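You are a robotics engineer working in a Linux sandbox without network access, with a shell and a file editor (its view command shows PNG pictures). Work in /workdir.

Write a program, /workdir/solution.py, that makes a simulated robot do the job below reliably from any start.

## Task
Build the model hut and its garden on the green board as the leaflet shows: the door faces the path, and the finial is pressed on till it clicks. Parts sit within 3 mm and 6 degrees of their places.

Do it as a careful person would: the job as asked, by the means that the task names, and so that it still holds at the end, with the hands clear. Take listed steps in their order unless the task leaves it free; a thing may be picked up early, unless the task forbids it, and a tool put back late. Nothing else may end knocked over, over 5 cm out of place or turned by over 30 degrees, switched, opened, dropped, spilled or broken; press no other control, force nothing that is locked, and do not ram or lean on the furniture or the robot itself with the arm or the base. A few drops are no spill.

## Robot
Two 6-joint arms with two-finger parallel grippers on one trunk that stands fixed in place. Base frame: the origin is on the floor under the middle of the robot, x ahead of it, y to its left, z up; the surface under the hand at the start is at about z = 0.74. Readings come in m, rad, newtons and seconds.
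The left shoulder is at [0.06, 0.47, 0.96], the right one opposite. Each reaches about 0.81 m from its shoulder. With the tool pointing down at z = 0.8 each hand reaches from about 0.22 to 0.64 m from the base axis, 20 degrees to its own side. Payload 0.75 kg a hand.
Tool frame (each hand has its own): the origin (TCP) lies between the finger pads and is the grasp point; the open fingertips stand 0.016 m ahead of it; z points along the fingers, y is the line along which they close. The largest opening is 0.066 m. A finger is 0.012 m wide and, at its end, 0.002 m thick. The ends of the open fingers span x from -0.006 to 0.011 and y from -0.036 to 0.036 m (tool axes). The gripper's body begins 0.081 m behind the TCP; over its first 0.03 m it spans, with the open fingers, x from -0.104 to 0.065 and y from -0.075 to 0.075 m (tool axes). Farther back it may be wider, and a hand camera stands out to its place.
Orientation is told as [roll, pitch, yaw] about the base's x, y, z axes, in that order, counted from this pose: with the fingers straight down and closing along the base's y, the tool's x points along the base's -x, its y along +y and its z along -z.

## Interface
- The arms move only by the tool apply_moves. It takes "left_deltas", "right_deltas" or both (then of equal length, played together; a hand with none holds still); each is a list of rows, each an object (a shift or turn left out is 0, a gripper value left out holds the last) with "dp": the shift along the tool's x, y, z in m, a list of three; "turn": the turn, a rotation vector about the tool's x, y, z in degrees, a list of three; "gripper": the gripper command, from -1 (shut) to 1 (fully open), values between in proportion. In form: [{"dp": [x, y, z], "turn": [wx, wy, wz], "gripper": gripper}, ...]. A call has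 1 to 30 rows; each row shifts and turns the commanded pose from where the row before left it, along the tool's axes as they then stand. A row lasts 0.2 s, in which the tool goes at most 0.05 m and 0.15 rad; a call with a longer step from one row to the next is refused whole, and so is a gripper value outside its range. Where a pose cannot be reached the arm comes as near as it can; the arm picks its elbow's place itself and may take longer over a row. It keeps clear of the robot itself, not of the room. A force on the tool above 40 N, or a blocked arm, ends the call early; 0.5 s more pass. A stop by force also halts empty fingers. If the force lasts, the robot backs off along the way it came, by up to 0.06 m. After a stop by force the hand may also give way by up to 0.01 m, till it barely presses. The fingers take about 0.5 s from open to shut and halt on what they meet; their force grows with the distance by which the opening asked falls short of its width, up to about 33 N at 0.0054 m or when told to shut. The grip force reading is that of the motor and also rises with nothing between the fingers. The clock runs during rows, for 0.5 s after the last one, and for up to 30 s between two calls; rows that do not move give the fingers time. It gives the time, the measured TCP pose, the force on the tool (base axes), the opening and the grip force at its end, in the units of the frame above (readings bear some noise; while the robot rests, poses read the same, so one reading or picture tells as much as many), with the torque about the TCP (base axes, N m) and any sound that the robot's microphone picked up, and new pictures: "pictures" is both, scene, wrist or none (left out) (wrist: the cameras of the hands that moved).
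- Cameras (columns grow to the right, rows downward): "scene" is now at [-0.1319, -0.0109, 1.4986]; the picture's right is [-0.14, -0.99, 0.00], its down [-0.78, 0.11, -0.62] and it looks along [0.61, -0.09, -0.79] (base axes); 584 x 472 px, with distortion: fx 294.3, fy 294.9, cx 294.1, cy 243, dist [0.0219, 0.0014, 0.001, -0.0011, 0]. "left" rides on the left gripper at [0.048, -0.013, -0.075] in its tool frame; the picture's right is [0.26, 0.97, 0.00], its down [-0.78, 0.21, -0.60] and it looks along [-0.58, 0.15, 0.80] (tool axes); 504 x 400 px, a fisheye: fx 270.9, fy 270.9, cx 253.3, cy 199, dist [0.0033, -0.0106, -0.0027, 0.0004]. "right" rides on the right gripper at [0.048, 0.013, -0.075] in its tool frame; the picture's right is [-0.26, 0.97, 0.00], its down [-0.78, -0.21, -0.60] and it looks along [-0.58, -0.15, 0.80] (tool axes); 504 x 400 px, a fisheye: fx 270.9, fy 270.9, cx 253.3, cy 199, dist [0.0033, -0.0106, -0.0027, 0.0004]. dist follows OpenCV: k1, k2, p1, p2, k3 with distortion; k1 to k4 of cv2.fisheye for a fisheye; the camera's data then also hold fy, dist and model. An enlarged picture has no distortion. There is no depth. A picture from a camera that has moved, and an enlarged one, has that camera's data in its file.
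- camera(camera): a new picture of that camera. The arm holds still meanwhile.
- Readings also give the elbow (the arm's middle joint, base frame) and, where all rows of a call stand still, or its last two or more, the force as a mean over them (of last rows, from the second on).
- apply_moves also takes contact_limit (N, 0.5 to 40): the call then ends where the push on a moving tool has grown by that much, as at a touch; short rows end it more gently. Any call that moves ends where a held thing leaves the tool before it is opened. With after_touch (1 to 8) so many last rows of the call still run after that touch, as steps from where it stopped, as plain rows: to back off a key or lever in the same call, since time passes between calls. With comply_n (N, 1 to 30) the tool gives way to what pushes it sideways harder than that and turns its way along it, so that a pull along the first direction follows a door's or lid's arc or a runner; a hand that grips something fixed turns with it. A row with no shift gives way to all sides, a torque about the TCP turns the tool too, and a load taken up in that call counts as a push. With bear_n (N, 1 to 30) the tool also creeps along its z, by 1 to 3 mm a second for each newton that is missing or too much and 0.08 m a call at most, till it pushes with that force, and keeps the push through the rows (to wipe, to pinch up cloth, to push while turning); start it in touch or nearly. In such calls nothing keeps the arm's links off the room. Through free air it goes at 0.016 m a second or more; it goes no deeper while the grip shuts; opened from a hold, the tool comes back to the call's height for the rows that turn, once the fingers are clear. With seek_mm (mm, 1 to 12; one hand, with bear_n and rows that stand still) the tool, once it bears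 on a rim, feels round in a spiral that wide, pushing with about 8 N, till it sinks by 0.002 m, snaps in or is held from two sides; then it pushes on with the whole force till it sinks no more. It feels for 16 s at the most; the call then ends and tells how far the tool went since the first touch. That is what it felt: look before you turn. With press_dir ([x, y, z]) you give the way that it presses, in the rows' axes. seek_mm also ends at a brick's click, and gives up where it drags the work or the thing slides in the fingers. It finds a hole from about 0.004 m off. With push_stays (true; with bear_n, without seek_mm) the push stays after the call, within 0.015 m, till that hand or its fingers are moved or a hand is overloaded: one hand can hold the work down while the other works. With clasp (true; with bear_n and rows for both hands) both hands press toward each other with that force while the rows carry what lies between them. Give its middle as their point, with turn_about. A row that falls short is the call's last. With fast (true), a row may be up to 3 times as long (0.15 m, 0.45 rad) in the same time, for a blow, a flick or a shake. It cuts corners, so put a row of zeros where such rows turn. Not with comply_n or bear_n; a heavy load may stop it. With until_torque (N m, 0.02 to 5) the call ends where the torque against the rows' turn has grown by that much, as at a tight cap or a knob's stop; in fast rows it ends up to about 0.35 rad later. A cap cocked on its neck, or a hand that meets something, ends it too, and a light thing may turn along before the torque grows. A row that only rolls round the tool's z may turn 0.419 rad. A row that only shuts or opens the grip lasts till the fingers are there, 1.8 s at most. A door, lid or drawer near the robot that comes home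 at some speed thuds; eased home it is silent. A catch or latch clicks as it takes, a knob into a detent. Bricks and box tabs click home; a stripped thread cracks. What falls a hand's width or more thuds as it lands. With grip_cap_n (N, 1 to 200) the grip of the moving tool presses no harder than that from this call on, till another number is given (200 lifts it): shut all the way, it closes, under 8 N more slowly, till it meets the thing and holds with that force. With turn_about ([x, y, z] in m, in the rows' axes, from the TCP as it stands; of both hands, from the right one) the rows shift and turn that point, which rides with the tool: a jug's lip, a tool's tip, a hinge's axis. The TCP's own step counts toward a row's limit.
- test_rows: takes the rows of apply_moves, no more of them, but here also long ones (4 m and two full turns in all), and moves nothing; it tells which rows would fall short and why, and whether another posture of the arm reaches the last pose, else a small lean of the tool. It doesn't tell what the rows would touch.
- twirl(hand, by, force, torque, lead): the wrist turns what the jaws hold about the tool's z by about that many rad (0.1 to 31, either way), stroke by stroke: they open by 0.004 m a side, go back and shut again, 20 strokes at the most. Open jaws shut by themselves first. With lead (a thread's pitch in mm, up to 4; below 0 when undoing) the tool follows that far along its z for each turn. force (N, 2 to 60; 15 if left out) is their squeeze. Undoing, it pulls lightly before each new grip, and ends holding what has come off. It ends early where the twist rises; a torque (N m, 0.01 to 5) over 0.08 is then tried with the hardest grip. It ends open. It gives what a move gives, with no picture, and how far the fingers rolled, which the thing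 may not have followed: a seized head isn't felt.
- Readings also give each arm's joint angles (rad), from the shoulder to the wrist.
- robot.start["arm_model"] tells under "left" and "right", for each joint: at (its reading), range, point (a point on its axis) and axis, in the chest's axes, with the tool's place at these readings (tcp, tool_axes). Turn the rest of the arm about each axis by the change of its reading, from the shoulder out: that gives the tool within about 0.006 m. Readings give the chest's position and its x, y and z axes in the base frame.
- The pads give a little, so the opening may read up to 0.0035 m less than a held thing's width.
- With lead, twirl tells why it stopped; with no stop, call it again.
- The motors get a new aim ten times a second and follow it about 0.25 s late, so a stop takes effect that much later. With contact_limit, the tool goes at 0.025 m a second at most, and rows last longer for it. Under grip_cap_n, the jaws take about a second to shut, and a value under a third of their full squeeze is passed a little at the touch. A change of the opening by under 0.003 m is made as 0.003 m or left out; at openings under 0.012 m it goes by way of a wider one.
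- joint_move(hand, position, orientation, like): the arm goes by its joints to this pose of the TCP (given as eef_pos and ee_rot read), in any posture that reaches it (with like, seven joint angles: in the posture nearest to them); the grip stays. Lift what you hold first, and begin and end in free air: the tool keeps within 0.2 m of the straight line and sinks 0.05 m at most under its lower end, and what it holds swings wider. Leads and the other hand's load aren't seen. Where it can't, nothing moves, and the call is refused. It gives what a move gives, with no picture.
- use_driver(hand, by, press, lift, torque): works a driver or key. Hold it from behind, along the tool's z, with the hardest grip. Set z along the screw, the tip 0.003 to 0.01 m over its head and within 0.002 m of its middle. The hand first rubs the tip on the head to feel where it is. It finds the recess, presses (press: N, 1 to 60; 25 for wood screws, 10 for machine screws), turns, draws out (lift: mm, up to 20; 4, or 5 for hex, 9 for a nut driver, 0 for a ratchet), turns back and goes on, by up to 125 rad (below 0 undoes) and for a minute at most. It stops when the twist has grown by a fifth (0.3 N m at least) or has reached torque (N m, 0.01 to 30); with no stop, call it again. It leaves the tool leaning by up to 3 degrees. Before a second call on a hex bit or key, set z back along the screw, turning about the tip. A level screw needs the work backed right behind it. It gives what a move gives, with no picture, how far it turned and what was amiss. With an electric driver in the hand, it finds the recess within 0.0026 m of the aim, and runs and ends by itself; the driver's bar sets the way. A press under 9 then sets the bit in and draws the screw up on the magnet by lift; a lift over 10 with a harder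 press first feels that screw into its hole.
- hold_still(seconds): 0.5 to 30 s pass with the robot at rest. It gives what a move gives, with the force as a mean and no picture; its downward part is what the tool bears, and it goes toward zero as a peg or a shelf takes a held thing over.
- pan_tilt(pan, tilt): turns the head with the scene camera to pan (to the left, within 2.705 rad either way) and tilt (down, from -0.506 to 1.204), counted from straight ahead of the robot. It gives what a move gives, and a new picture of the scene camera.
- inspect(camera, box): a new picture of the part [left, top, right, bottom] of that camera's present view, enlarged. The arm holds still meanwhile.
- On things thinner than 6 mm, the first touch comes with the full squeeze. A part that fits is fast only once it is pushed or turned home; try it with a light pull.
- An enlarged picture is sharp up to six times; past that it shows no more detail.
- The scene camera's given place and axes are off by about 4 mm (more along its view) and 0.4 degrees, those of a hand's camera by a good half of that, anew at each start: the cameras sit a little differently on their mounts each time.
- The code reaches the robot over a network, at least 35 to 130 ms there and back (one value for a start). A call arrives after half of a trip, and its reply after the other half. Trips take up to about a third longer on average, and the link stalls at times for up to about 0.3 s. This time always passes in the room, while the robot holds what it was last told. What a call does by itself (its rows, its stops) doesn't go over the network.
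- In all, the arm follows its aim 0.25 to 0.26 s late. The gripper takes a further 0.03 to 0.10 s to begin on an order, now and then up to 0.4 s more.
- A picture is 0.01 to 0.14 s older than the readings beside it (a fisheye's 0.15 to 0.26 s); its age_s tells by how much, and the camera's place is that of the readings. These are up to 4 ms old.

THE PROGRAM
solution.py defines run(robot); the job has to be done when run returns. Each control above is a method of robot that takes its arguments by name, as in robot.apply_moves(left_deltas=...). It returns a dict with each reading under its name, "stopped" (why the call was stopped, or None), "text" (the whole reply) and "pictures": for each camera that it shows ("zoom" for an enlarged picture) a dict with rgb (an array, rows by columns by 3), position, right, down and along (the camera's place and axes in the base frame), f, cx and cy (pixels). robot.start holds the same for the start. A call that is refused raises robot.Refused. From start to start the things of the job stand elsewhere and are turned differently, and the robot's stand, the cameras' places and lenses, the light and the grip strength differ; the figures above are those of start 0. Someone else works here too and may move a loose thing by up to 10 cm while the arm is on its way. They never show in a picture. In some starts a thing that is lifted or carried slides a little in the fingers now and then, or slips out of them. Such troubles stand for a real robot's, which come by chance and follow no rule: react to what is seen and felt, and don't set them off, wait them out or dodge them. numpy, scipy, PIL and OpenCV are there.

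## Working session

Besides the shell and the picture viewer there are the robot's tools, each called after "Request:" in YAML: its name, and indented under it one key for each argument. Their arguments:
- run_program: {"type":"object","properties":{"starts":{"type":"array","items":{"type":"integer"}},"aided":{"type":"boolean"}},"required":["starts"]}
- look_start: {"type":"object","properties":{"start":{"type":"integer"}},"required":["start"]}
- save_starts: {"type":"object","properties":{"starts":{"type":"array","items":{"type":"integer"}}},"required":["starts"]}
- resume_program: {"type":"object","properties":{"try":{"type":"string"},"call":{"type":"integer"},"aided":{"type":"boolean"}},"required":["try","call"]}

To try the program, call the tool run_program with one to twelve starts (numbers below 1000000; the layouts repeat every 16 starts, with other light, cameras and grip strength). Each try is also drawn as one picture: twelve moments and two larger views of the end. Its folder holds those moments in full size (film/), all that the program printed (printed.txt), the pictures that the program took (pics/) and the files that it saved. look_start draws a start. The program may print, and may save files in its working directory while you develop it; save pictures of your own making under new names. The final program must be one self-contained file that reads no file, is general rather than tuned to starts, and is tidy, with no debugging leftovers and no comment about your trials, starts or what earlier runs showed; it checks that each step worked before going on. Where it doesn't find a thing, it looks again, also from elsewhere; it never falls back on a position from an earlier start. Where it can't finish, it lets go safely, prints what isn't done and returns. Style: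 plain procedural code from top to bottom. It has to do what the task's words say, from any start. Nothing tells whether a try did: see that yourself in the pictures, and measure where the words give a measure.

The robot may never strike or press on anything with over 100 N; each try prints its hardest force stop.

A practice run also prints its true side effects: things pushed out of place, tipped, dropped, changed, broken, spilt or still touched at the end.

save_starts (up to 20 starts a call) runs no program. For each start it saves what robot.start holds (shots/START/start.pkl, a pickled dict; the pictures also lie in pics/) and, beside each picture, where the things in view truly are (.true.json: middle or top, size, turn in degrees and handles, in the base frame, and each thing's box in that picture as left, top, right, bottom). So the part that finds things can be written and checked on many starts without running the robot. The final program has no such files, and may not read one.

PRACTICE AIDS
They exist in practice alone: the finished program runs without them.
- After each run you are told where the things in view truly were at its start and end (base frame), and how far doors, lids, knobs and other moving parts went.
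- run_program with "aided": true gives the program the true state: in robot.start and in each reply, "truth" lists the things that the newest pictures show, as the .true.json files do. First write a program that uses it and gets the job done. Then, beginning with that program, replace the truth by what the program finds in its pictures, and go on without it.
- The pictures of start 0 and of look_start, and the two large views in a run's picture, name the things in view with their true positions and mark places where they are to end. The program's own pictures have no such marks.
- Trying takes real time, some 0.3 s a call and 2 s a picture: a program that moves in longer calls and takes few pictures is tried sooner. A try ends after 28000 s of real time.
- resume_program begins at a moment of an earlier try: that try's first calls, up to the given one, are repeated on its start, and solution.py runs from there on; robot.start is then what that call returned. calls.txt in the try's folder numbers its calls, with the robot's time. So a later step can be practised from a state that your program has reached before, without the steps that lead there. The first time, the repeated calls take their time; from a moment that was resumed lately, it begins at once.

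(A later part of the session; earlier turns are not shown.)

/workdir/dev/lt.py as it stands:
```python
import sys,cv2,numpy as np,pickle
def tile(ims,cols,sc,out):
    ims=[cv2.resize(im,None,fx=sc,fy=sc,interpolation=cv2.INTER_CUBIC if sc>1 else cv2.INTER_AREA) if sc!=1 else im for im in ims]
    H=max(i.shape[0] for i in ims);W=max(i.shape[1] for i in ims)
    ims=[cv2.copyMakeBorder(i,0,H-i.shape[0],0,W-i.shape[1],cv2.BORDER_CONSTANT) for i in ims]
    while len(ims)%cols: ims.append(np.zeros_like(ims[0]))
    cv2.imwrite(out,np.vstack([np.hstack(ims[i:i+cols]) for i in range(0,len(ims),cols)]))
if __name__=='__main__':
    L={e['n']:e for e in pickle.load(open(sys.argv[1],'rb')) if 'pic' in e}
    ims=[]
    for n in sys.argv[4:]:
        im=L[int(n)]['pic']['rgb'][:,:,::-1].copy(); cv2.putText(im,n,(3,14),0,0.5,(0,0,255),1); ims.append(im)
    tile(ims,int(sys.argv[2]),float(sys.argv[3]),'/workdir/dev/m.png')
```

```bash
cd /workdir; cat src/j_board.py; cat dev/hooks.py; cat dev/mk.sh
```

```text
# ---------------------------------------------------------------- getting ready

def calibrate(world, arm):
    """Looks at the board and at the arm's own tray from several sides, which tells how its readings are off.
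    If the board has been moved meanwhile, the pictures don't agree, and it begins again."""
    board = world['board']
    own = [middle_of(part) for part in world['parts'] if middle_of(part)[1] * arm['shoulder'][1] > 0]
    for _ in range(3):
        start, lawn = remember(world), middle_of(board)
        tray = np.mean(own or [lawn], 0)
        for target, roll, swing, height in ((lawn, 0, 0, 0.14), (lawn, 80, 25, 0.14), (lawn, 155, -15, 0.12), (tray, 110, 0, 0.12),
                                            (tray, 10, 30, 0.12), (tray, -80, -30, 0.12), (lawn, -150, 20, 0.12), (lawn, -70, -25, 0.12)):
            if peer(world, arm, target, roll, swing, height):
                fit(world, [take(world, arm['camera'])], known(world), [board] if target is lawn else [], 0.45)
        park(world, arm)
        if confirm(world, world['head'], board):
            return
        recall(world, start)
        if not seek(world, board):
            return


def imagined(name, form, T):
    return {**body(name, form, T), 'found': True}


def hardship(world, T, index, bound):
    """What it would cost to set in the part of a step if the board lay at T; infinite from the bound on."""
    built = [imagined(step['name'], SHAPES[step['name']], T @ step['home']) for step in world['steps'][:index + 1]]
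    scene = {**world, 'things': [world['leaflet'], imagined('board', world['board'], T)] + world['trays'] + built}
    cost, arm, _, _ = plan(scene, built[-1], built[-1]['T'], built[-1]['T'], world['steps'][index]['depth'], bound)
    return np.inf if arm is None else cost


def free_to_slide(world, goal):
    board = world['board']
    way = step_of(inverse(placed(board)) @ goal)
    others = [(thing, inverse(placed(thing))) for thing in without(known(world), *family(world, board))]
    gaps = [min(gap_between(board, other, back @ placed(board) @ step_pose(way * share), 0.012) for other, back in others)
            for share in np.linspace(0, 1, 5)]
    return min(gaps) > gaps[0] - 0.001 and gaps[-1] > 0.008


def easier_pose(world):
    """If a seat is hard to reach, a pose of the board nearby that makes it easier. The trays tell how far the table goes."""
    now = placed(world['board'])
    costs = {k: hardship(world, now, k, HARDEST) for k, step in enumerate(world['steps']) if step['part'] is None}
    best = min(max(costs.values()), HARDEST) - 1.0, None
    front = max(carry(placed(tray), tray['skin'])[:, 0].min() for tray in world['trays'])
    turned_so_far = wrapped(heading(now) - heading(world['berth'])) / DEG
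    options = [(0.8 * (np.hypot(back, side) > 0.045) + 6 * np.hypot(back, side) + 0.01 * abs(turn),
                pose(now[:3, 3] + (-back, side, 0), rot_z(turn * DEG) @ now[:3, :3]))
               for back, side, turn in product((0.0, 0.035, 0.065, 0.095, 0.13), (-0.05, -0.02, 0.0, 0.02, 0.05), range(-24, 25, 12))
               if now[0, 3] - back >= min(front + 0.1, now[0, 3]) and abs(turned_so_far + turn) < 26]
    for effort, T in sorted(options, key=lambda option: option[0]):
        worst = 0.0 if effort + EASY < best[0] and free_to_slide(world, T) else np.inf
        for k in sorted(costs, key=costs.get, reverse=True):
            if worst < np.inf:
                cost = hardship(world, T, k, best[0] - effort)
                worst, costs[k] = max(worst, cost), max(costs[k], cost)
        best = best if worst == np.inf else (effort + worst, T)
    return best[1]


def web_grips():
    """Poses of a hand with its fingertips in two post holes, in the board's frame, each with a cost."""
    for towards, flip, tilt in product(np.arange(4) * np.pi / 2, (0, np.pi), np.radians(np.arange(-24, 25, 8))):
        turn = pointing(towards + flip, tilt, 0)
        tip = np.array([*HUT, 12.5 + 5 * abs(np.sin(tilt))]) + 38 * rot_z(towards)[:, 0] + 3 * turn[:, 2] * (1, 1, 0)
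        yield pose((tip - turn[:, 2] * FINGERTIP) * MM, turn), (tilt / 0.4) ** 2


def edge_grips(way):
    """Poses of a hand with its fingertips against the edge that is behind when the board goes this way."""
    half = np.array([0.13, 0.1, 0.0])
    inward = np.sign(way) * np.eye(3)[np.argmax(np.abs(way[:2]) / half[:2])]
    edge = np.clip(-way * (half @ np.abs(inward)) / (way @ inward), -half + 0.04, half - 0.04)
    edge = np.where(inward == 0, edge * (1, 1, 0), -inward * (half + 0.005)) + UP * 0.009
    for flip, tilt in product((0, np.pi), np.radians(np.arange(8, 49, 8))):
        turn = pointing(np.arctan2(inward[1], inward[0]), tilt, flip)
        yield pose(edge - turn[:, 2] * FINGERTIP * MM, turn), (tilt / 0.7) ** 2


def plan_slide(world, grips, goal):
    """The arm and the grip that suit best for sliding the board to a pose, if any do."""
    board = world['board']
    fixed = [(thing, inverse(placed(thing))) for thing in without(known(world), board)]
    best = HARDEST, None, None
    for (grip, cost), arm in product(grips, world['arms']):
        cost += reach_cost(arm, placed(board) @ grip, HOVER) + reach_cost(arm, goal @ grip, HOVER)
        if cost < best[0]:
            cost += room_cost(world, arm, board, placed(board), placed(board) @ grip, FULL_OPENING, fixed)
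            best = (cost, arm, grip) if cost < best[0] else best
    return best[1:] if free_to_slide(world, goal) else (None, None)


def slide(world, arm, grip, goal):
    """Moves the hand, and the board with it. The aim is then set on by what the hand lags, unless that is too much."""
    for share in (1.0, 0.6, 0.6):
        T = placed(arm['hand'])
        path = [q + arm['lead'] for q in straight(arm, T, T @ step_pose(share * step_of(inverse(T) @ goal @ grip)))]
        if not play(world, arm, rows_through(arm, path, 6.0)) or length(error_of(arm, goal @ grip, np.zeros(3))[:3]) > 0.035:
            break
    follow(world, arm, [arm['q']], 6.0)
    T = placed(arm['hand']) @ inverse(grip)
    put(world, world['board'], None, pose((*T[:2, 3], TABLE_Z), rot_z(heading(T))), doubt((3, 3, 0.2), (0.05, 0.05, 2)))
    arm['holds'] = None


def draw_near(world):
    """Slides the board to where the hands reach all its seats, unless they do already."""
    board = world['board']
    for _ in range(3):
        world['berth'] = world['berth'] if world['drawn'] else placed(board)
        goal = easier_pose(world)
        arm, grip = (None, None) if goal is None else plan_slide(world, web_grips(), goal)
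        if arm is None:
            return
        if grasp(world, arm, board, grip, 55.2):
            slide(world, arm, inverse(board['T']), goal)
            world['drawn'] = True
        withdraw(world, arm)
        if not seek(world, board):
            return


def push_back(world):
    """Pushes the board back to near where it was drawn from."""
    board = world['board']
    for _ in range(3):
        way = (world['berth'] - placed(board))[:3, 3]
        if not (world['drawn'] and board['found'] and length(way) > 0.044):
            return
        goal = shifted(placed(board), way - 0.015 * unit(way))
        arm, grip = plan_slide(world, edge_grips(way @ placed(board)[:3, :3]), goal)
        if arm is None:
            return
        behind, arm['width'] = shifted(placed(board) @ grip, -0.012 * unit(way)), FULL_OPENING
        set_grip(world, arm, FULL_OPENING)
        if travel(world, arm, shifted(behind, UP * HOVER)) and follow(world, arm, straight(arm, placed(arm['hand']), behind), 8.0):
            slide(world, arm, grip, goal)
            follow(world, arm, straight(arm, placed(arm['hand']), shifted(placed(arm['hand']), -0.015 * unit(way))), 8.0)
        withdraw(world, arm)
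        seek(world, board)


# ======== dev hooks
import pickle, time, traceback, os
np.set_printoptions(linewidth=200,suppress=True,precision=2)
def fmt(v,p=1): return '['+' '.join(('%.'+str(p)+'f')%x for x in np.ravel(v))+']'
def sd(T):
    s=step_of(T); return fmt(s[:3]*1e3)+fmt(s[3:]/DEG)
DBG={'n':0,'log':open('log.txt','w'),'t':0,'calls':0,'steps':[]}
def log(*a): print('%d c%d t%.0f'%(DBG['n'],DBG['calls'],DBG['t']),*a,file=DBG['log'],flush=True)
def overlay(view,groups,sc=1.0,label=''):
    im=np.clip(view['rgb'][:,:,::-1],0,255).astype(np.uint8).copy()
    cs,_=cv2.findContours(view['hidden'].copy(),cv2.RETR_LIST,cv2.CHAIN_APPROX_SIMPLE)
    cv2.drawContours(im,cs,-1,(255,128,0),1)
    for e in groups:
        if e['view'] is not view or not len(e['owner']): continue
        sp=pixels(view,edge_places(e)); like=e.get('like',np.ones(len(sp)))*(np.abs(e.get('miss',0))<0.9*e['grain'])
        for p,l,c in zip(sp,like,e['coloured']):
            cv2.circle(im,tuple((p*16).astype(int)),13,((255,0,0) if c else (255,255,0)) if l>0.2 else ((0,0,255) if c else (255,0,255)),-1,cv2.LINE_AA,4)
    cv2.putText(im,label,(3,16),0,0.55,(0,0,255),2)
    return im
_all_edges=all_edges
def all_edges(*a):
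    DBG['groups']=_all_edges(*a); return DBG['groups']
_fit=fit
def fit(world,views,things,needed=(),least=0.5,**k):
    t=time.process_time(); before=[placed(x) for x in needed]
    r=world.pop('robot'); keep=pickle.dumps((world,[{**v,'rgb':v['rgb'].astype(np.uint8),'log':None,'blurred':{}} for v in views],things,needed,least)); world['robot']=r
    ok=_fit(world,views,things,needed,least,**k)
    if (not ok or any(x['share']<0.6 for x in needed)) and DBG.setdefault('kept',0)<6: DBG['kept']+=1; open('k%03d.pkl'%(DBG['n']+1),'wb').write(keep)
    pass; DBG['n']+=1; t=time.process_time()-t
    for i,v in enumerate(views): cv2.imwrite('f%03d_%d.jpg'%(DBG['n'],i),overlay(v,DBG['groups'],1,'%d %s'%(DBG['n'],ok)),[1,88])
    log('fit',[v['camera']['parent']['name'][0] for v in views],ok,'%.1fs'%t,' '.join('%s %.2f/%d %s'%(x['name'],x['share'],x['count'],sd(inverse(b)@placed(x))) for x,b in zip(needed,before)),'|',*['%s=%.2f/%d'%(x['name'][:8],x['share'],x['count']) for x in known(world) if x['count']>=15 and x['share']<0.35])
    return ok
class Spy:
    def __init__(s,robot): s.r=robot; s.start=robot.start; s.Refused=robot.Refused
    def __getattr__(s,name):
        def f(**k):
            r=getattr(s.r,name)(**k); DBG['rows']=k; DBG['calls']+=1; DBG['t']=r.get('t',DBG['t'])
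            odd=[l for l in r['text'].split('\n') if l and not any(l.startswith(x) for x in('left_','right_','chest','head','t:','left joints allow','right joints allow'))] if name=='apply_moves' else []
            if r.get('stopped') or odd: log('REPLY',r.get('stopped'),odd,[(k,r[k]) for k in r if not k.startswith(('left','right','chest','head','t','pict','stopped'))])
            print(DBG['calls'],name,r['text'],file=DBG.setdefault('texts',open('texts.txt','a')),flush=True)
            if 'truth' in r: DBG['truth']=r['truth']
            return r
        return f
_creep=creep
def creep(world,arm,shift,point,*a,**k):
    T=placed(arm['hand']); q=arm['q']; shift=np.array(shift); lead=arm['lead']
    r=_creep(world,arm,shift,point,*a,**k)
    moved=-error_of(arm,T,point)
    log('  cr',fmt(shift*1e3),a,k or '','left',fmt((shift-moved[:3])*1e3),'sl',fmt((arm['lead']-friction_of(arm,q)[0])/friction_of(arm,q)[1]),'F',fmt(arm['force'],0),'w%.1f'%arm['opening'])
    DBG['steps'].append((arm['name'],arm['holds'] and arm['holds']['name'],q,lead,arm['q'],arm['lead'],shift,moved,DBG['rows']))
    return r
def traced(name,before=None,after=None):
    f=globals()[name]
    def g(*a,**k):
        log('>',name,before(*a,**k) if before else '')
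        r=f(*a,**k)
        log('<',name,r if not isinstance(r,float) else '%.4f'%r,after(*a,**k) if after else '')
        return r
    globals()[name]=g
er=lambda arm,goal,point=np.zeros(3): (lambda e:fmt(-e[:3]*1e3)+fmt(-e[3:]/DEG))(error_of(arm,goal,point))
traced('grasp',lambda w,arm,part,grip,width:'%s %s tilt %.0f'%(arm['name'],part['name'],np.arcsin(grip[2,0])/DEG),lambda w,arm,part,grip,width:'w%.1f %s'%(arm['opening'],sd(part['T']@grip)))
traced('lift')
traced('sink',lambda w,arm,goal,home,foot,d:er(arm,goal,foot),lambda w,arm,goal,home,foot,d:er(arm,goal,foot))
offs=lambda w,*a:' '.join('%.1f'%(miss_of(s,s['part'])[0]/MM) for s in w['steps'][8:12] if s['part'])
traced('press',offs,lambda w,s:offs(w)+' '+w['sounds'])
traced('centre_roofs',None,offs)
traced('review',None,lambda w:[s['name'] for s in w['steps'] if s['part'] is None][:2])
traced('seek',lambda w,t:t['name']+fmt(placed(t)[:3,3]*1e3,0),lambda w,t:t['name']+sd(placed(t)))
traced('set_aside'); traced('has_slid')
bp=lambda w,*a:sd(placed(w['board']))
traced('draw_near',bp,bp); traced('push_back',bp,bp); traced('slide',lambda w,arm,grip,goal:arm['name']+sd(goal),lambda w,arm,grip,goal:bp(w)+fmt(arm['force']))
traced('withdraw')
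traced('line_up',lambda w,arm,goal,ab:er(arm,goal),lambda w,arm,goal,ab:er(arm,goal))
def _pl(w,arm,step): DBG['part']=arm['holds']; return step['name']+('' if step['depth'] else ' via')
traced('place',_pl,lambda w,arm,step:fmt(np.array(miss_of(step,DBG['part']))/(MM,MM,DEG)))
def state(world):
    for arm in world['arms']:
        s=lambda x:np.sqrt(np.diag(world['cover'])[x['slot']])*1e3
        log(arm['name'],'dq',fmt(arm['offsets']*1e3,0),'+-',fmt(s(arm),0),'cam',sd(inverse(arm['camera']['given'])@arm['camera']['T']),'+-',fmt(s(arm['camera'])[:3]),'wob',sd(arm['hand']['T']))
    log('head',sd(inverse(world['head']['given'])@world['head']['T']),'board',sd(placed(world['board'])),'rack',sd(placed(world['trays'][0])),sd(placed(world['trays'][1])))
def dump(world,name='world.pkl'):
    r=world.pop('robot'); pickle.dump(world,open(name,'wb')); world['robot']=r
def raw(world,cam,point=None,radius=None,tag=''):
    v=take(world,cam,point,radius); DBG['n']+=1
    cv2.imwrite('f%03d_0.jpg'%DBG['n'],cv2.putText(v['rgb'][:,:,::-1].astype(np.uint8).copy(),'%d %s'%(DBG['n'],tag),(3,16),0,0.55,(0,0,255),2),[1,92]); log('raw',tag)
    return v
def resume(robot,path):
    world=pickle.load(open(path,'rb')); world['robot']=Spy(robot); return world
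_bring=bring
def bring(world,step):
    dump(world,'w%d.pkl'%DBG['calls']); log('DUMP',step['name']); DBG['world']=world
    t=time.process_time(); r=_bring(world,step)
    if not r: log('!FAIL')
    return r
_pb=push_back
def push_back(world):
    if world['drawn']: dump(world,'w%d.pkl'%DBG['calls']); log('DUMP push')
    _pb(world)
_run=run
def run(robot):
    try: _run(Spy(robot))
    except Exception: print(traceback.format_exc()[-700:])
    log('END',*['%s%s'%(x['name'][:2],fmt(np.array(miss_of(x,x['part']))/(MM,MM,DEG))) for x in DBG.get('world',{'steps':[]})['steps'] if x['part']]); pickle.dump(DBG['steps'],open('steps.pkl','wb'))
#!/bin/bash
# mk.sh [experiment file]: sources + hooks + experiment
cd /workdir; cat src/[a-z]_*.py dev/hooks.py $1 > solution.py; python3 -m py_compile solution.py
```

```bash
cd /workdir; ls runs/ | tail -15; ls runs/026_start95 | head -60 | tr '\n' ' '; grep -n "DUMP\|FAIL\|< place\|> grasp\|< grasp\|seek\|review\|REPLY" runs/026_start95/log.txt | sed -n 1,200p | cut -c1-190 | awk '$1+0>=0' | tail -110
```

```text
024_start74
024_start79
025_start15
026_start64
026_start65
026_start66
026_start67
026_start68
026_start69
026_start70
026_start73
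026_start75
026_start76
026_start77
026_start95
calls.txt f001_0.jpg f002_0.jpg f003_0.jpg f004_0.jpg f005_0.jpg f006_0.jpg f007_0.jpg f008_0.jpg f009_0.jpg f010_0.jpg f011_0.jpg f012_0.jpg f013_0.jpg f014_0.jpg f015_0.jpg f016_0.jpg f017_0.jpg f018_0.jpg f019_0.jpg f020_0.jpg f021_0.jpg f022_0.jpg f023_0.jpg f024_0.jpg f025_0.jpg f026_0.jpg f026_1.jpg f026_2.jpg f027_0.jpg f027_1.jpg f027_2.jpg f028_0.jpg f029_0.jpg f029_1.jpg f029_2.jpg f030_0.jpg f030_1.jpg f030_2.jpg f031_0.jpg f032_0.jpg f032_1.jpg f032_2.jpg f033_0.jpg f033_1.jpg f033_2.jpg f034_0.jpg f035_0.jpg f035_1.jpg f035_2.jpg f036_0.jpg f036_1.jpg f036_2.jpg f037_0.jpg f037_1.jpg f037_2.jpg f038_0.jpg f038_1.jpg f038_2.jpg f039_0.jpg 501:113 c647 t1040 DUMP medium roof
502:113 c647 t1040 > grasp left medium roof tilt -42
514:115 c666 t1075 < grasp True w26.9 [-0.3 0.0 0.0][0.0 0.5 0.0]
546:126 c699 t1120 < place True [0.7 0.5 0.1]
547:126 c699 t1120 DUMP small roof
548:126 c699 t1120 > grasp right small roof tilt -42
556:128 c713 t1144 < grasp True w12.6 [0.0 0.0 0.3][-0.0 0.0 -0.0]
581:133 c746 t1185 < place True [0.5 0.2 0.3]
582:133 c746 t1185 DUMP finial
583:133 c746 t1185 > grasp left finial tilt -6
593:135 c762 t1216 < grasp True w22.4 [-0.4 0.0 0.2][-0.0 0.4 0.0]
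620:144 c793 t1255 < place True [0.8 0.7 0.4]
635:145 c810 t1284 REPLY None ['heard: snap'] [('heard', 'snap')]
638:145 c812 t1287 REPLY stopped in row 3 (left hand): the held thing left the tool; the commanded pose is now the measured one ['stopped in row 3 (left hand): the held thing left the tool; 
644:146 c817 t1290 DUMP trunk
645:146 c817 t1290 > grasp right trunk tilt -18
653:148 c832 t1330 < grasp True w14.6 [0.3 0.0 -0.7][-0.0 -0.0 0.0]
677:153 c864 t1367 < place True [0.6 0.1 0.1]
678:153 c864 t1367 DUMP trunk
679:153 c864 t1367 > grasp left trunk tilt -6
687:155 c880 t1398 < grasp True w14.6 [0.6 0.0 -0.1][0.0 -0.4 0.0]
712:160 c912 t1435 < place True [0.2 -0.1 0.1]
713:160 c912 t1435 DUMP wide crown
714:160 c912 t1435 > grasp right wide crown tilt -0
718:163 c918 t1468 < grasp False w65.6 [86.0 1.9 24.5][68.8 -166.2 0.1]
721:163 c921 t1478 > review 
722:163 c921 t1478 > seek board[455 108 740]
724:164 c922 t1478 < seek True board[454.5 107.9 740.1][-0.0 0.1 -12.4]
726:165 c924 t1478 < review None ['wide crown', 'small crown']
727:165 c924 t1478 > seek wide crown[506 -285 744]
731:168 c930 t1482 < seek True wide crown[514.2 -187.6 744.0][-0.0 0.0 0.0]
732:168 c930 t1482 !FAIL
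733:168 c930 t1482 DUMP wide crown
734:168 c930 t1482 > grasp right wide crown tilt 0
743:170 c944 t1519 < grasp True w53.7 [-0.0 0.0 0.1][0.0 -0.2 -0.0]
770:175 c978 t1557 < place True [0.1 0.1 0.1]
771:175 c978 t1557 DUMP wide crown
772:175 c978 t1557 > grasp left wide crown tilt -12
782:177 c996 t1590 < grasp True w54.7 [-1.2 0.0 1.6][0.0 -0.4 0.0]
819:185 c1042 t1640 < place True [0.9 0.4 0.4]
820:185 c1042 t1640 DUMP small crown
821:185 c1042 t1640 > grasp right small crown tilt -12
829:187 c1057 t1688 < grasp True w37.7 [-0.3 0.0 -0.4][-0.0 -0.1 -0.0]
848:192 c1084 t1718 < place True [1.9 0.1 0.0]
849:192 c1084 t1718 DUMP small crown
850:192 c1084 t1718 > grasp left small crown tilt -12
864:196 c1104 t1755 < grasp True w38.9 [-0.0 0.0 -2.6][-0.0 0.2 0.0]
895:206 c1139 t1796 < place True [0.1 0.7 0.1]
896:206 c1139 t1796 DUMP fence
897:206 c1139 t1796 > grasp left fence tilt 12
905:208 c1152 t1815 < grasp True w50.8 [-0.2 0.0 -0.9][-0.0 -0.1 0.0]
929:213 c1185 t1855 < place True [0.2 0.2 0.2]
930:213 c1185 t1855 DUMP fence
931:213 c1185 t1855 > grasp left fence tilt -6
939:215 c1199 t1883 < grasp True w4.9 [-0.3 0.0 0.1][0.0 -0.3 0.0]
962:220 c1231 t1923 < place True [0.5 0.0 0.7]
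963:220 c1231 t1923 DUMP fence
964:220 c1231 t1923 > grasp right fence tilt -24
972:222 c1247 t1951 < grasp True w50.8 [1.2 0.0 -0.6][-0.0 -0.1 0.0]
994:227 c1276 t1984 < place True [0.3 0.0 0.3]
995:227 c1276 t1984 DUMP fence
996:227 c1276 t1984 > grasp left fence tilt -24
1004:229 c1290 t2011 < grasp True w4.9 [0.7 0.0 -0.4][0.0 0.3 -0.0]
1032:234 c1326 t2057 < place True [0.1 0.2 0.3]
1033:234 c1326 t2057 DUMP barrel
1034:234 c1326 t2057 > grasp left barrel tilt -6
1044:236 c1341 t2087 < grasp True w24.5 [0.6 0.0 0.2][0.0 -0.3 0.0]
1058:243 c1355 t2108 < place False [0.6 10.9 0.3]
1061:243 c1358 t2121 > review 
1062:243 c1358 t2121 > seek board[455 108 740]
1074:254 c1373 t2143 < seek True board[454.6 108.1 740.0][-0.1 0.1 -12.5]
1085:264 c1389 t2179 > seek finial[426 145 894]
1115:293 c1448 t2209 < seek False finial[426.4 144.7 893.9][-0.1 0.0 -12.5]
1125:302 c1462 t2249 > seek fence[348 47 750]
1136:312 c1475 t2256 < seek True fence[310.7 55.0 760.0][-0.0 0.0 63.7]
1137:312 c1475 t2256 < review None ['finial', 'fence']
1140:312 c1477 t2264 > review 
1141:312 c1477 t2264 > seek board[455 108 740]
1153:323 c1492 t2286 < seek True board[454.5 108.1 740.0][-0.1 0.1 -12.4]
1164:333 c1508 t2324 > seek small roof[427 145 870]
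1211:379 c1584 t2353 < seek False small roof[426.9 144.8 869.9][-0.1 0.1 -12.4]
1212:379 c1584 t2353 < review None ['small roof', 'finial']
1228:383 c1606 t2389 < place True [1.1 0.1 0.0]
1230:383 c1607 t2395 > seek barrel[370 462 744]
1232:384 c1608 t2395 < seek True barrel[370.1 462.3 743.8][-0.1 0.0 -88.8]
1233:384 c1608 t2395 !FAIL
1234:384 c1608 t2395 DUMP small roof
1235:384 c1608 t2395 > seek small roof[427 145 870]
1284:432 c1686 t2425 < seek False small roof[426.9 144.7 869.9][-0.1 0.1 -12.5]
1285:432 c1686 t2425 !FAIL
1286:432 c1686 t2425 DUMP small roof
1287:432 c1686 t2425 > seek small roof[427 145 870]
1334:478 c1762 t2466 < seek False small roof[426.9 144.7 869.9][-0.1 0.1 -12.5]
1335:478 c1762 t2466 !FAIL
1336:478 c1762 t2466 DUMP small roof
1337:478 c1762 t2466 > seek small roof[427 145 870]
1386:526 c1840 t2506 < seek False small roof[426.9 144.7 869.9][-0.1 0.1 -12.5]
1387:526 c1840 t2506 !FAIL
1388:526 c1840 t2506 DUMP small roof
1389:526 c1840 t2506 > seek small roof[427 145 870]
1437:573 c1917 t2546 < seek False small roof[426.9 144.7 869.9][-0.1 0.1 -12.5]
1438:573 c1917 t2546 !FAIL
1439:573 c1917 t2546 DUMP small roof
1440:573 c1917 t2546 > seek small roof[427 145 870]
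1488:620 c1994 t2586 < seek False small roof[426.9 144.7 869.9][-0.1 0.1 -12.5]
1489:620 c1994 t2586 !FAIL
1490:620 c1994 t2586 DUMP small roof
1491:620 c1994 t2586 > seek small roof[427 145 870]
1540:668 c2072 t2626 < seek False small roof[426.9 144.7 869.9][-0.1 0.1 -12.5]
1541:668 c2072 t2626 !FAIL
```

```bash
cd /workdir; cat dev/v.py; cat /tmp/r2.txt | cut -c1-220
```

```text
import sys,glob,cv2,os
sys.path.insert(0,'/workdir/dev')
from lt import tile
if os.path.exists('/workdir/dev/m.png'): os.remove('/workdir/dev/m.png')
d=sorted(glob.glob('/workdir/runs/'+sys.argv[1]+'*'))[-1]
fs=[f for n in sys.argv[4:] for f in sorted(glob.glob(d+'/f%03d_%s.jpg'%(int(n.split('.')[0]),n.split('.')[1] if '.' in n else '*')))]
tile([cv2.imread(f) for f in fs],int(sys.argv[2]),float(sys.argv[3]),'/workdir/dev/m.png')
0  157s 
1  322s 
2  38s 
3  140s 
4  34s 
5  55s 
6  69s 
7  106s DRAG[-35 0]0l
8  370s DRAG[-35 0]0l
9  177s 
10  346s DRAG[-35 0]-24l
11  75s 
12  45s 
13  98s 
14  33s 
15  220s DRAG[-95 20]-24l PUSH None
```

```bash
cd /workdir; sed -n 1030,1090p runs/026_start95/log.txt | cut -c1-260; python3 dev/v.py 026_start95 4 0.75 236 238 239 240 243 | tail -1
```

```text
233 c1321 t2051 fit ['l', 'l', 's'] True 0.6s fence 0.84/35 [0.0 0.1 0.2][0.0 0.1 -0.0] |
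234 c1326 t2057 fit ['l', 'l', 's'] True 0.7s fence 0.92/91 [0.1 -0.0 0.2][0.0 -0.2 -0.2] board 0.92/577 [0.1 0.0 0.0][-0.0 0.0 0.0] | leaflet=0.18/34
234 c1326 t2057 < place True [0.1 0.2 0.3]
234 c1326 t2057 DUMP barrel
234 c1326 t2057 > grasp left barrel tilt -6
235 c1331 t2074 fit ['l', 'l', 's'] True 0.5s barrel 0.95/157 [-0.1 0.1 0.0][-0.0 -0.0 -0.0] |
235 c1331 t2074 > line_up [-1.1 -2.0 43.2][-1.2 -0.6 -0.0]
235 c1332 t2077 < line_up True [-0.7 0.4 13.8][0.1 0.4 0.3]
236 c1335 t2077 fit ['l', 'l', 's'] True 0.3s barrel 0.93/176 [0.0 0.0 -0.0][-0.0 -0.0 0.0] |
236 c1336 t2079   cr [0.6 -0.1 -5.0] ()  left [0.6 -0.3 0.1] sl [-0.3 1.1 0.4 1.0 -1.0 1.0] F [-1 0 5] w41.8
236 c1337 t2081   cr [0.6 -0.3 -5.0] ()  left [-0.1 0.2 -0.4] sl [-0.9 1.1 0.6 1.0 -0.9 0.9] F [-1 1 5] w41.8
236 c1338 t2082   cr [-0.1 0.2 -4.2] ()  left [-0.1 0.4 0.7] sl [0.1 1.1 0.2 1.4 -0.8 1.5] F [-2 -0 5] w41.8
236 c1339 t2084   cr [-0.1 0.4 0.7] ()  left [1.0 0.1 0.7] sl [0.5 0.4 -1.5 0.1 0.7 0.3] F [-5 -0 -1] w41.8
236 c1340 t2086   cr [1.0 0.1 0.7] ()  left [-0.0 -0.6 -0.0] sl [0.8 0.2 -1.5 -0.7 0.8 -0.5] F [-5 -0 -2] w41.8
236 c1341 t2087 < grasp True w24.5 [0.6 0.0 0.2][0.0 -0.3 0.0]
236 c1341 t2087 > lift 
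236 c1342 t2089   cr [0.0 0.0 5.0] ()  left [-1.0 -0.8 -1.4] sl [0.6 -1.0 -1.5 -1.0 1.0 -0.8] F [-0 -0 -8] w24.5
237 c1346 t2091 fit ['l', 'l', 's'] True 0.5s barrel 0.96/105 [0.0 0.2 0.4][-0.0 -0.2 0.0] |
237 c1346 t2091 < lift True 
237 c1346 t2091 > place barrel via
238 c1350 t2100 fit ['l', 'l', 's'] False 0.6s barrel 0.36/94 [0.0 0.0 0.0][0.0 0.0 0.0] board 0.62/266 [0.0 0.0 0.0][0.0 0.0 0.0] | rack=0.12/39 fence=0.27/45
239 c1350 t2100 fit ['l', 'l', 's'] True 0.6s barrel 0.53/109 [5.6 -3.5 4.5][-3.9 -6.5 0.0] board 0.63/268 [-0.1 -0.1 -0.0][-0.0 0.0 -0.1] | rack=0.09/39 fence=0.30/45
240 c1350 t2100 fit ['l', 'l', 's'] True 0.6s barrel 0.69/101 [11.4 -6.8 9.3][-17.2 -29.2 0.1] board 0.62/266 [-0.1 -0.1 -0.0][-0.0 0.0 -0.1] | rack=0.09/39 fence=0.26/45
240 c1350 t2100 > line_up [-0.0 3.4 26.7][-7.1 33.3 -0.1]
240 c1352 t2108 < line_up True [0.1 -0.0 11.1][0.2 0.2 -0.5]
241 c1355 t2108 fit ['l', 'l', 's'] False 0.5s barrel 0.83/86 [0.0 0.0 0.0][0.0 0.0 0.0] board 0.42/193 [0.0 0.0 0.0][0.0 0.0 0.0] | fence=0.20/23 large ro=0.06/38 medium r=0.07/23
242 c1355 t2108 fit ['l', 'l', 's'] False 0.6s barrel 0.91/82 [0.0 0.0 0.0][0.0 0.0 0.0] board 0.43/194 [0.0 0.0 0.0][0.0 0.0 0.0] | fence=0.33/23 large ro=0.06/38 medium r=0.07/23
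243 c1355 t2108 fit ['l', 'l', 's'] False 0.6s barrel 0.94/83 [0.0 0.0 0.0][0.0 0.0 0.0] board 0.44/193 [0.0 0.0 0.0][0.0 0.0 0.0] | fence=0.30/23 large ro=0.08/38 medium r=0.08/22
243 c1355 t2108 < place False [0.6 10.9 0.3]
243 c1355 t2108 > withdraw 
243 c1358 t2121 < withdraw None 
243 c1358 t2121 > review 
243 c1358 t2121 > seek board[455 108 740]
244 c1359 t2121 fit ['s'] False 0.4s board 0.53/432 [0.0 0.0 0.0][0.0 0.0 0.0] |
245 c1361 t2121 fit ['s'] False 0.4s board 0.55/438 [0.0 0.0 0.0][0.0 0.0 0.0] |
246 c1362 t2121 fit ['s'] False 0.4s board 0.24/437 [0.0 0.0 0.0][0.0 0.0 0.0] |
247 c1363 t2121 fit ['s'] False 0.4s board 0.21/418 [0.0 0.0 0.0][0.0 0.0 0.0] |
248 c1364 t2121 fit ['s'] False 0.4s board 0.29/447 [0.0 0.0 0.0][0.0 0.0 0.0] |
249 c1366 t2133 fit ['l'] False 0.3s board 0.38/169 [0.0 0.0 0.0][0.0 0.0 0.0] | leaflet=0.33/18
250 c1368 t2133 fit ['l'] False 0.3s board 0.36/123 [0.0 0.0 0.0][0.0 0.0 0.0] |
251 c1369 t2133 fit ['l'] False 0.3s board 0.41/171 [0.0 0.0 0.0][0.0 0.0 0.0] | leaflet=0.33/18
252 c1370 t2133 fit ['l'] False 0.2s board 0.11/82 [0.0 0.0 0.0][0.0 0.0 0.0] |
253 c1371 t2133 fit ['l'] False 0.3s board 0.12/139 [0.0 0.0 0.0][0.0 0.0 0.0] | leaflet=0.33/21
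254 c1373 t2143 fit ['l'] True 0.3s board 0.70/156 [-0.1 0.3 0.0][-0.0 0.0 0.0] |
254 c1373 t2143 < seek True board[454.6 108.1 740.0][-0.1 0.1 -12.5]
255 c1375 t2143 fit ['s', 's'] True 0.7s  | fence=0.10/31 finial=0.11/48 large ro=0.12/226 medium r=0.07/124 small ro=0.09/80
256 c1379 t2151 fit ['l', 'l', 's'] False 0.7s finial 0.07/145 [0.0 0.0 0.0][0.0 0.0 0.0] board 0.43/634 [0.0 0.0 0.0][0.0 0.0 0.0] | fence=0.29/17 finial=0.07/145 large ro=0.09/275 medium r=0.07/224 small ro=0.07/207
257 c1379 t2151 fit ['l', 'l', 's'] False 0.9s finial 0.05/144 [0.0 0.0 0.0][0.0 0.0 0.0] board 0.43/633 [0.0 0.0 0.0][0.0 0.0 0.0] | fence=0.29/17 finial=0.05/144 large ro=0.09/275 medium r=0.06/224 small ro=0.06/207
258 c1379 t2151 fit ['l', 'l', 's'] False 0.9s finial 0.05/143 [0.0 0.0 0.0][0.0 0.0 0.0] board 0.42/638 [0.0 0.0 0.0][0.0 0.0 0.0] | fence=0.28/17 finial=0.05/143 large ro=0.08/277 medium r=0.06/227 small ro=0.06/210
259 c1383 t2158 fit ['l', 'l', 's'] False 0.6s finial 0.15/23 [0.0 0.0 0.0][0.0 0.0 0.0] board 0.57/572 [0.0 0.0 0.0][0.0 0.0 0.0] | finial=0.15/23 large ro=0.12/164 medium r=0.09/93 small ro=0.11/65
260 c1383 t2158 fit ['l', 'l', 's'] False 0.8s finial 0.15/24 [0.0 0.0 0.0][0.0 0.0 0.0] board 0.56/573 [0.0 0.0 0.0][0.0 0.0 0.0] | finial=0.15/24 large ro=0.12/167 medium r=0.10/96 small ro=0.11/68
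261 c1383 t2158 fit ['l', 'l', 's'] False 0.8s finial 0.14/19 [0.0 0.0 0.0][0.0 0.0 0.0] board 0.56/574 [0.0 0.0 0.0][0.0 0.0 0.0] | finial=0.14/19 large ro=0.13/167 medium r=0.11/97 small ro=0.14/69
262 c1388 t2170 fit ['l', 'l', 's'] False 0.6s finial 0.15/18 [0.0 0.0 0.0][0.0 0.0 0.0] board 0.49/574 [0.0 0.0 0.0][0.0 0.0 0.0] | fence=0.27/30 finial=0.15/18 large ro=0.14/133 medium r=0.11/89 small ro=0.13/64
263 c1388 t2170 fit ['l', 'l', 's'] False 0.8s finial 0.15/18 [0.0 0.0 0.0][0.0 0.0 0.0] board 0.49/576 [0.0 0.0 0.0][0.0 0.0 0.0] | fence=0.24/30 finial=0.15/18 large ro=0.14/136 medium r=0.11/91 small ro=0.13/64
264 c1388 t2170 fit ['l', 'l', 's'] False 0.8s finial 0.14/19 [0.0 0.0 0.0][0.0 0.0 0.0] board 0.49/576 [0.0 0.0 0.0][0.0 0.0 0.0] | fence=0.27/30 finial=0.14/19 large ro=0.13/137 medium r=0.11/92 small ro=0.12/65
264 c1389 t2179 > seek finial[426 145 894]
265 c1390 t2179 fit ['s'] False 0.3s finial 0.14/25 [0.0 0.0 0.0][0.0 0.0 0.0] | large ro=0.14/115 medium r=0.09/62 small ro=0.12/41
266 c1392 t2179 fit ['s'] False 0.3s finial 0.00/0 [0.0 0.0 0.0][0.0 0.0 0.0] | fence=0.14/18 large ro=0.12/110 medium r=0.08/57 small ro=0.11/37
267 c1393 t2179 fit ['s'] False 0.3s finial 0.00/0 [0.0 0.0 0.0][0.0 0.0 0.0] | fence=0.17/18 large ro=0.14/110 medium r=0.08/57 small ro=0.11/37
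268 c1394 t2179 fit ['s'] False 0.3s finial 0.00/0 [0.0 0.0 0.0][0.0 0.0 0.0] | fence=0.21/18 large ro=0.13/110 medium r=0.10/57 small ro=0.15/37
269 c1395 t2179 fit ['s'] False 0.3s finial 0.00/0 [0.0 0.0 0.0][0.0 0.0 0.0] | fence=0.24/20 large ro=0.15/106 medium r=0.08/56 small ro=0.11/36
```

View /workdir/dev/m.png

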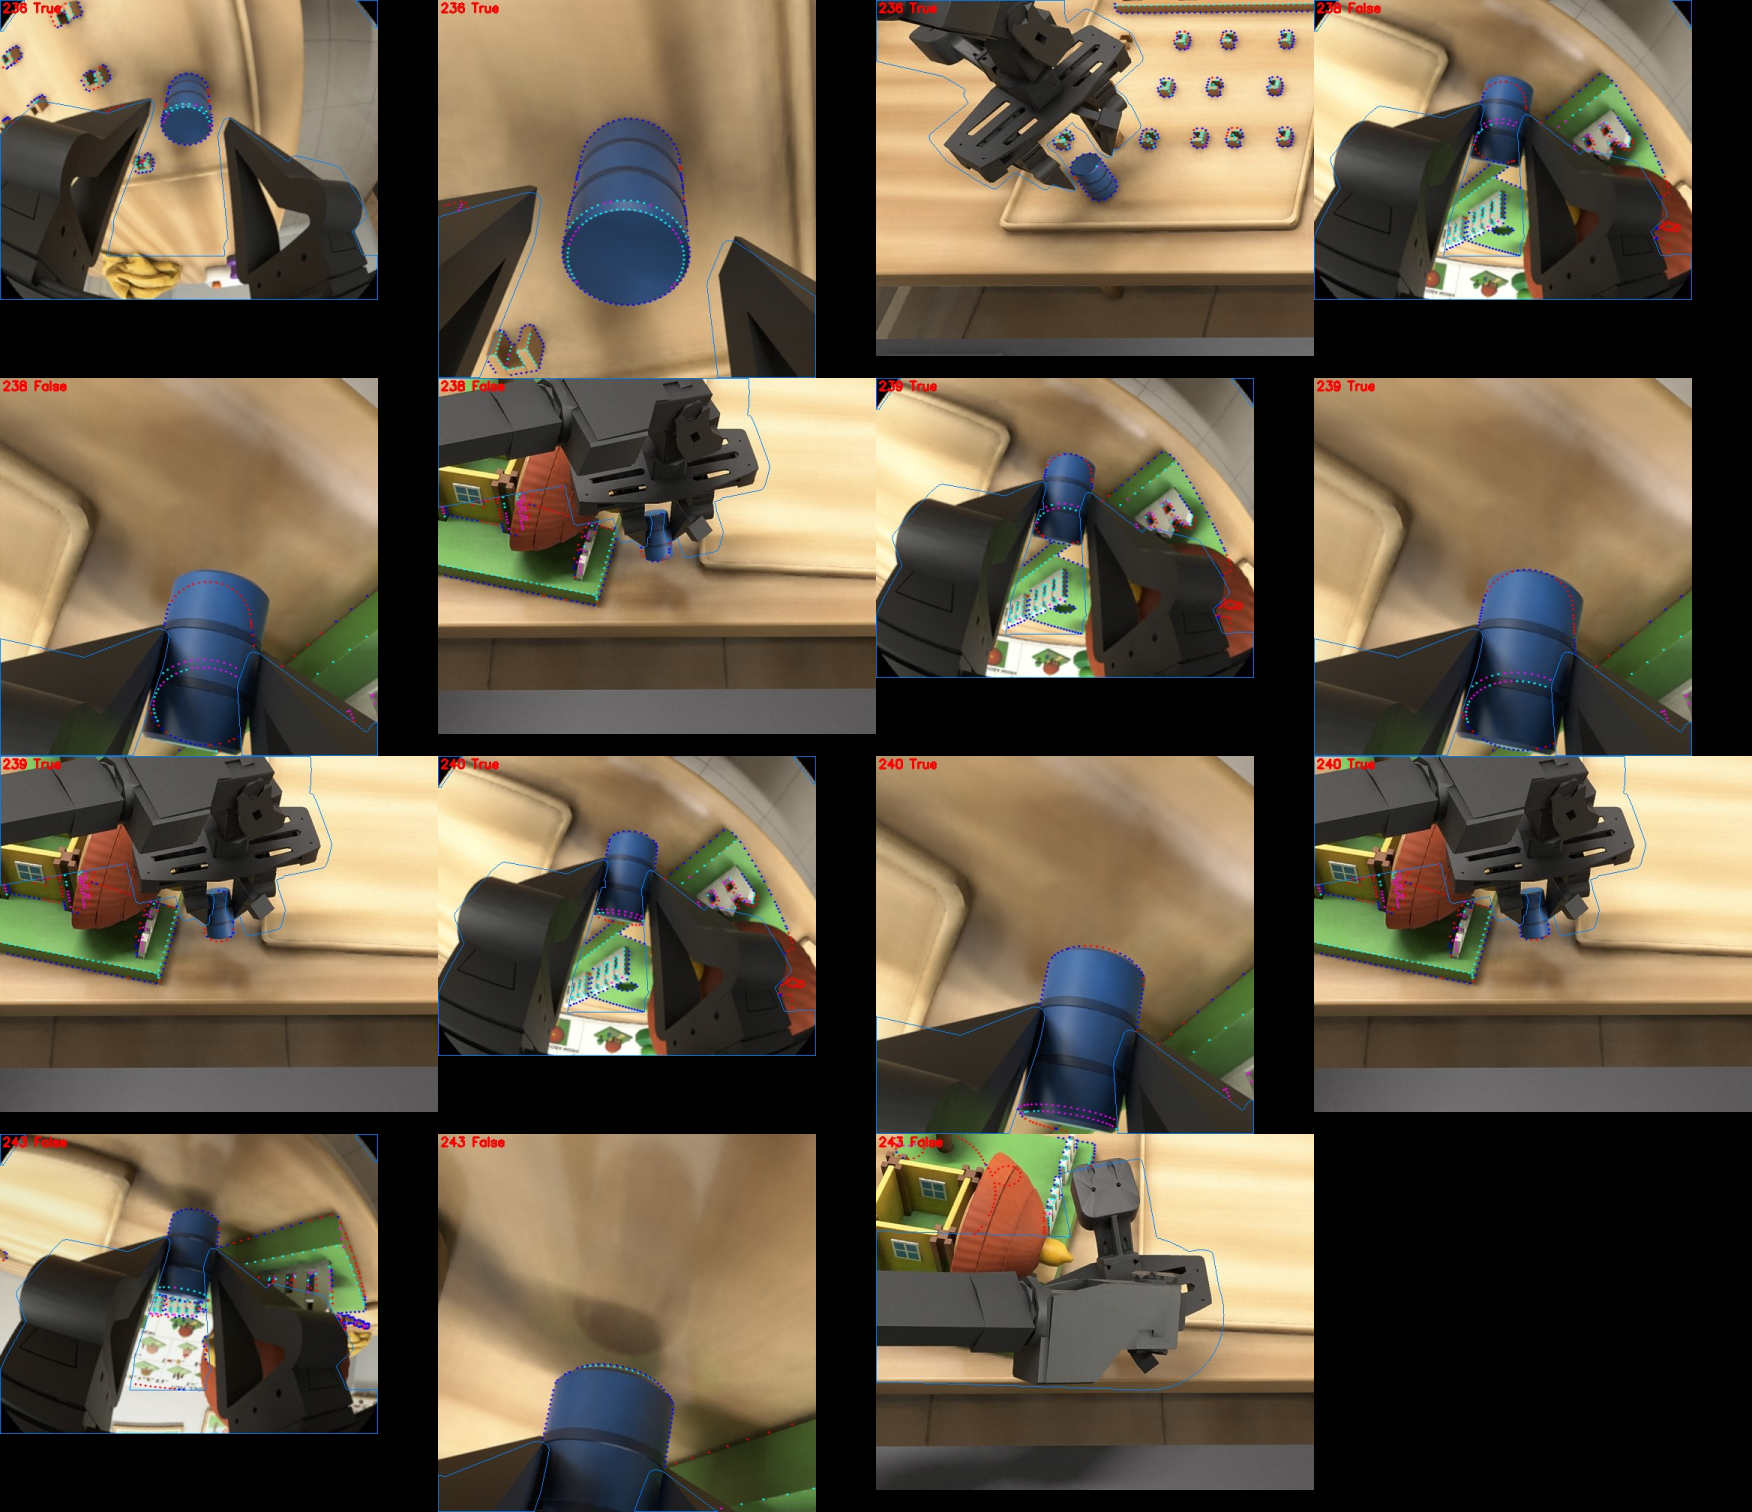

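```bash
cd /workdir; cat dev/p7.py | head -40; grep -n "^134[5-8] " -A14 runs/026_start95/texts.txt | grep -v "^--" | grep -i "apply\|left_eef\|left_joint\|left_force\|stopped\|row" | cut -c1-200; grep -n "^134[67]" runs/026_start95/calls.txt | cut -c1-2500
```

```text
exec(open('/workdir/dev/p1.py').read().split("if __name__")[0])
def random_world(seed):
    r=np.random.default_rng(seed); w=truth_world(0); U=r.uniform
    while True:
        E=r.choice([0.2,0.25,0.3]); x=E+U(0.145,0.26); y=U(-0.11,0.11)
        yaw=r.choice([-90+U(-10,10),U(-28,28),180+U(-28,28),90+U(-10,10)],p=[0.2,0.4,0.25,0.15])
        if not 0.37<x<0.53: continue
        w['board']['T']=pose((x,y,0.74),rot_z(yaw*DEG)); a=U(-11,11)*DEG
        w['trays'][0]['T']=pose((E+0.195,y+U(0.265,0.32),0.74),rot_z(-np.pi/2))
        w['trays'][1]['T']=pose((E+0.025+0.17*np.cos(a)+0.135*abs(np.sin(a)),y-U(0.29,0.35),0.74),rot_z(-np.pi/2+a))
        w['leaflet']['T']=pose((max(x+0.2,E+0.43),y,0.74),rot_z(-np.pi/2))
        if all(0.015<gap_between(w['board'],t,inverse(placed(t))@placed(w['board']),0.1)<0.09 for t in w['trays']): return w,'E%.2f [%.0f %.0f %.0f]'%(E,x*1e3,y*1e3,yaw)
def dry(w):
    out=[]; free=list(w['parts']); t=time.time()
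    w['steps']=make_steps(w); B=w['berth']=placed(w['board']); T=easier_pose(w)
    if T is not None:
        arm,G=plan_slide(w,web_grips(),T); w['board']['T']=T
        out.append('DRAG%s%.0f%s'%(fmt((T-B)[:2,3]*1e3,0),wrapped(heading(T)-heading(B))/DEG,arm and arm['name'][0]))
    for st in w['steps']:
        part=[p for p in free if p['name']==st['name']][0]; free=without(free,part)
        c=[plan(w,part,placed(part),seat_of(st),st['depth'])[0]]
        if c[0]>2.5:
            spot,first=plan_via(w,part,seat_of(st),st['depth'],c[0]-0.5)
            if spot is not None: c=[first[0],plan(w,part,spot,seat_of(st),st['depth'])[0]]
            if max(c)>4: out.append(st['name'][0]+st['name'][-1]+('XX' if max(c)>=20 else fmt(c,0)))
        part['parent'],part['T']=st['base'],st['T']
        if st['name']=='finial':
            arm,G=plan_press(w,part); l=leeway(arm,placed(part)@G)
            if l<0.05: out.append('P%.2f'%l)
    way=(B-placed(w['board']))[:3,3]
    if length(way)>0.044:
        arm,G=plan_slide(w,edge_grips(way@placed(w['board'])[:3,:3]),shifted(placed(w['board']),way-0.015*unit(way))); out.append('PUSH %s'%(arm and arm['name'][0]))
    return '%.0fs '%(time.time()-t)+' '.join(out)
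if __name__=='__main__':
    for n in map(int,sys.argv[1:]):
        w,label=random_world(n) if n>=100 else (truth_world(n),'')
        print(n,label,dry(w),flush=True)
17995:1347 apply_moves t: 2099.8
17996-left_eef_pos: [0.3496, -0.0197, 0.7983]
17998-left_force: [11.3, -19.9, -4.9]
18003-left_joint angles: [1.051, 0.955, 0.0, 0.909, -0.042, 1.265, 1.318]
18021-1351 apply_moves t: 2106.3
18022-left_eef_pos: [0.3512, -0.0153, 0.7905]
18024-left_force: [0.7, -1.2, 2.8]
18029-left_joint angles: [1.241, 0.956, 0.0, 1.075, -0.695, 1.18, 1.822]
1346:1346 2091.1 s inspect
1347:1347 2099.8 s apply_moves
```

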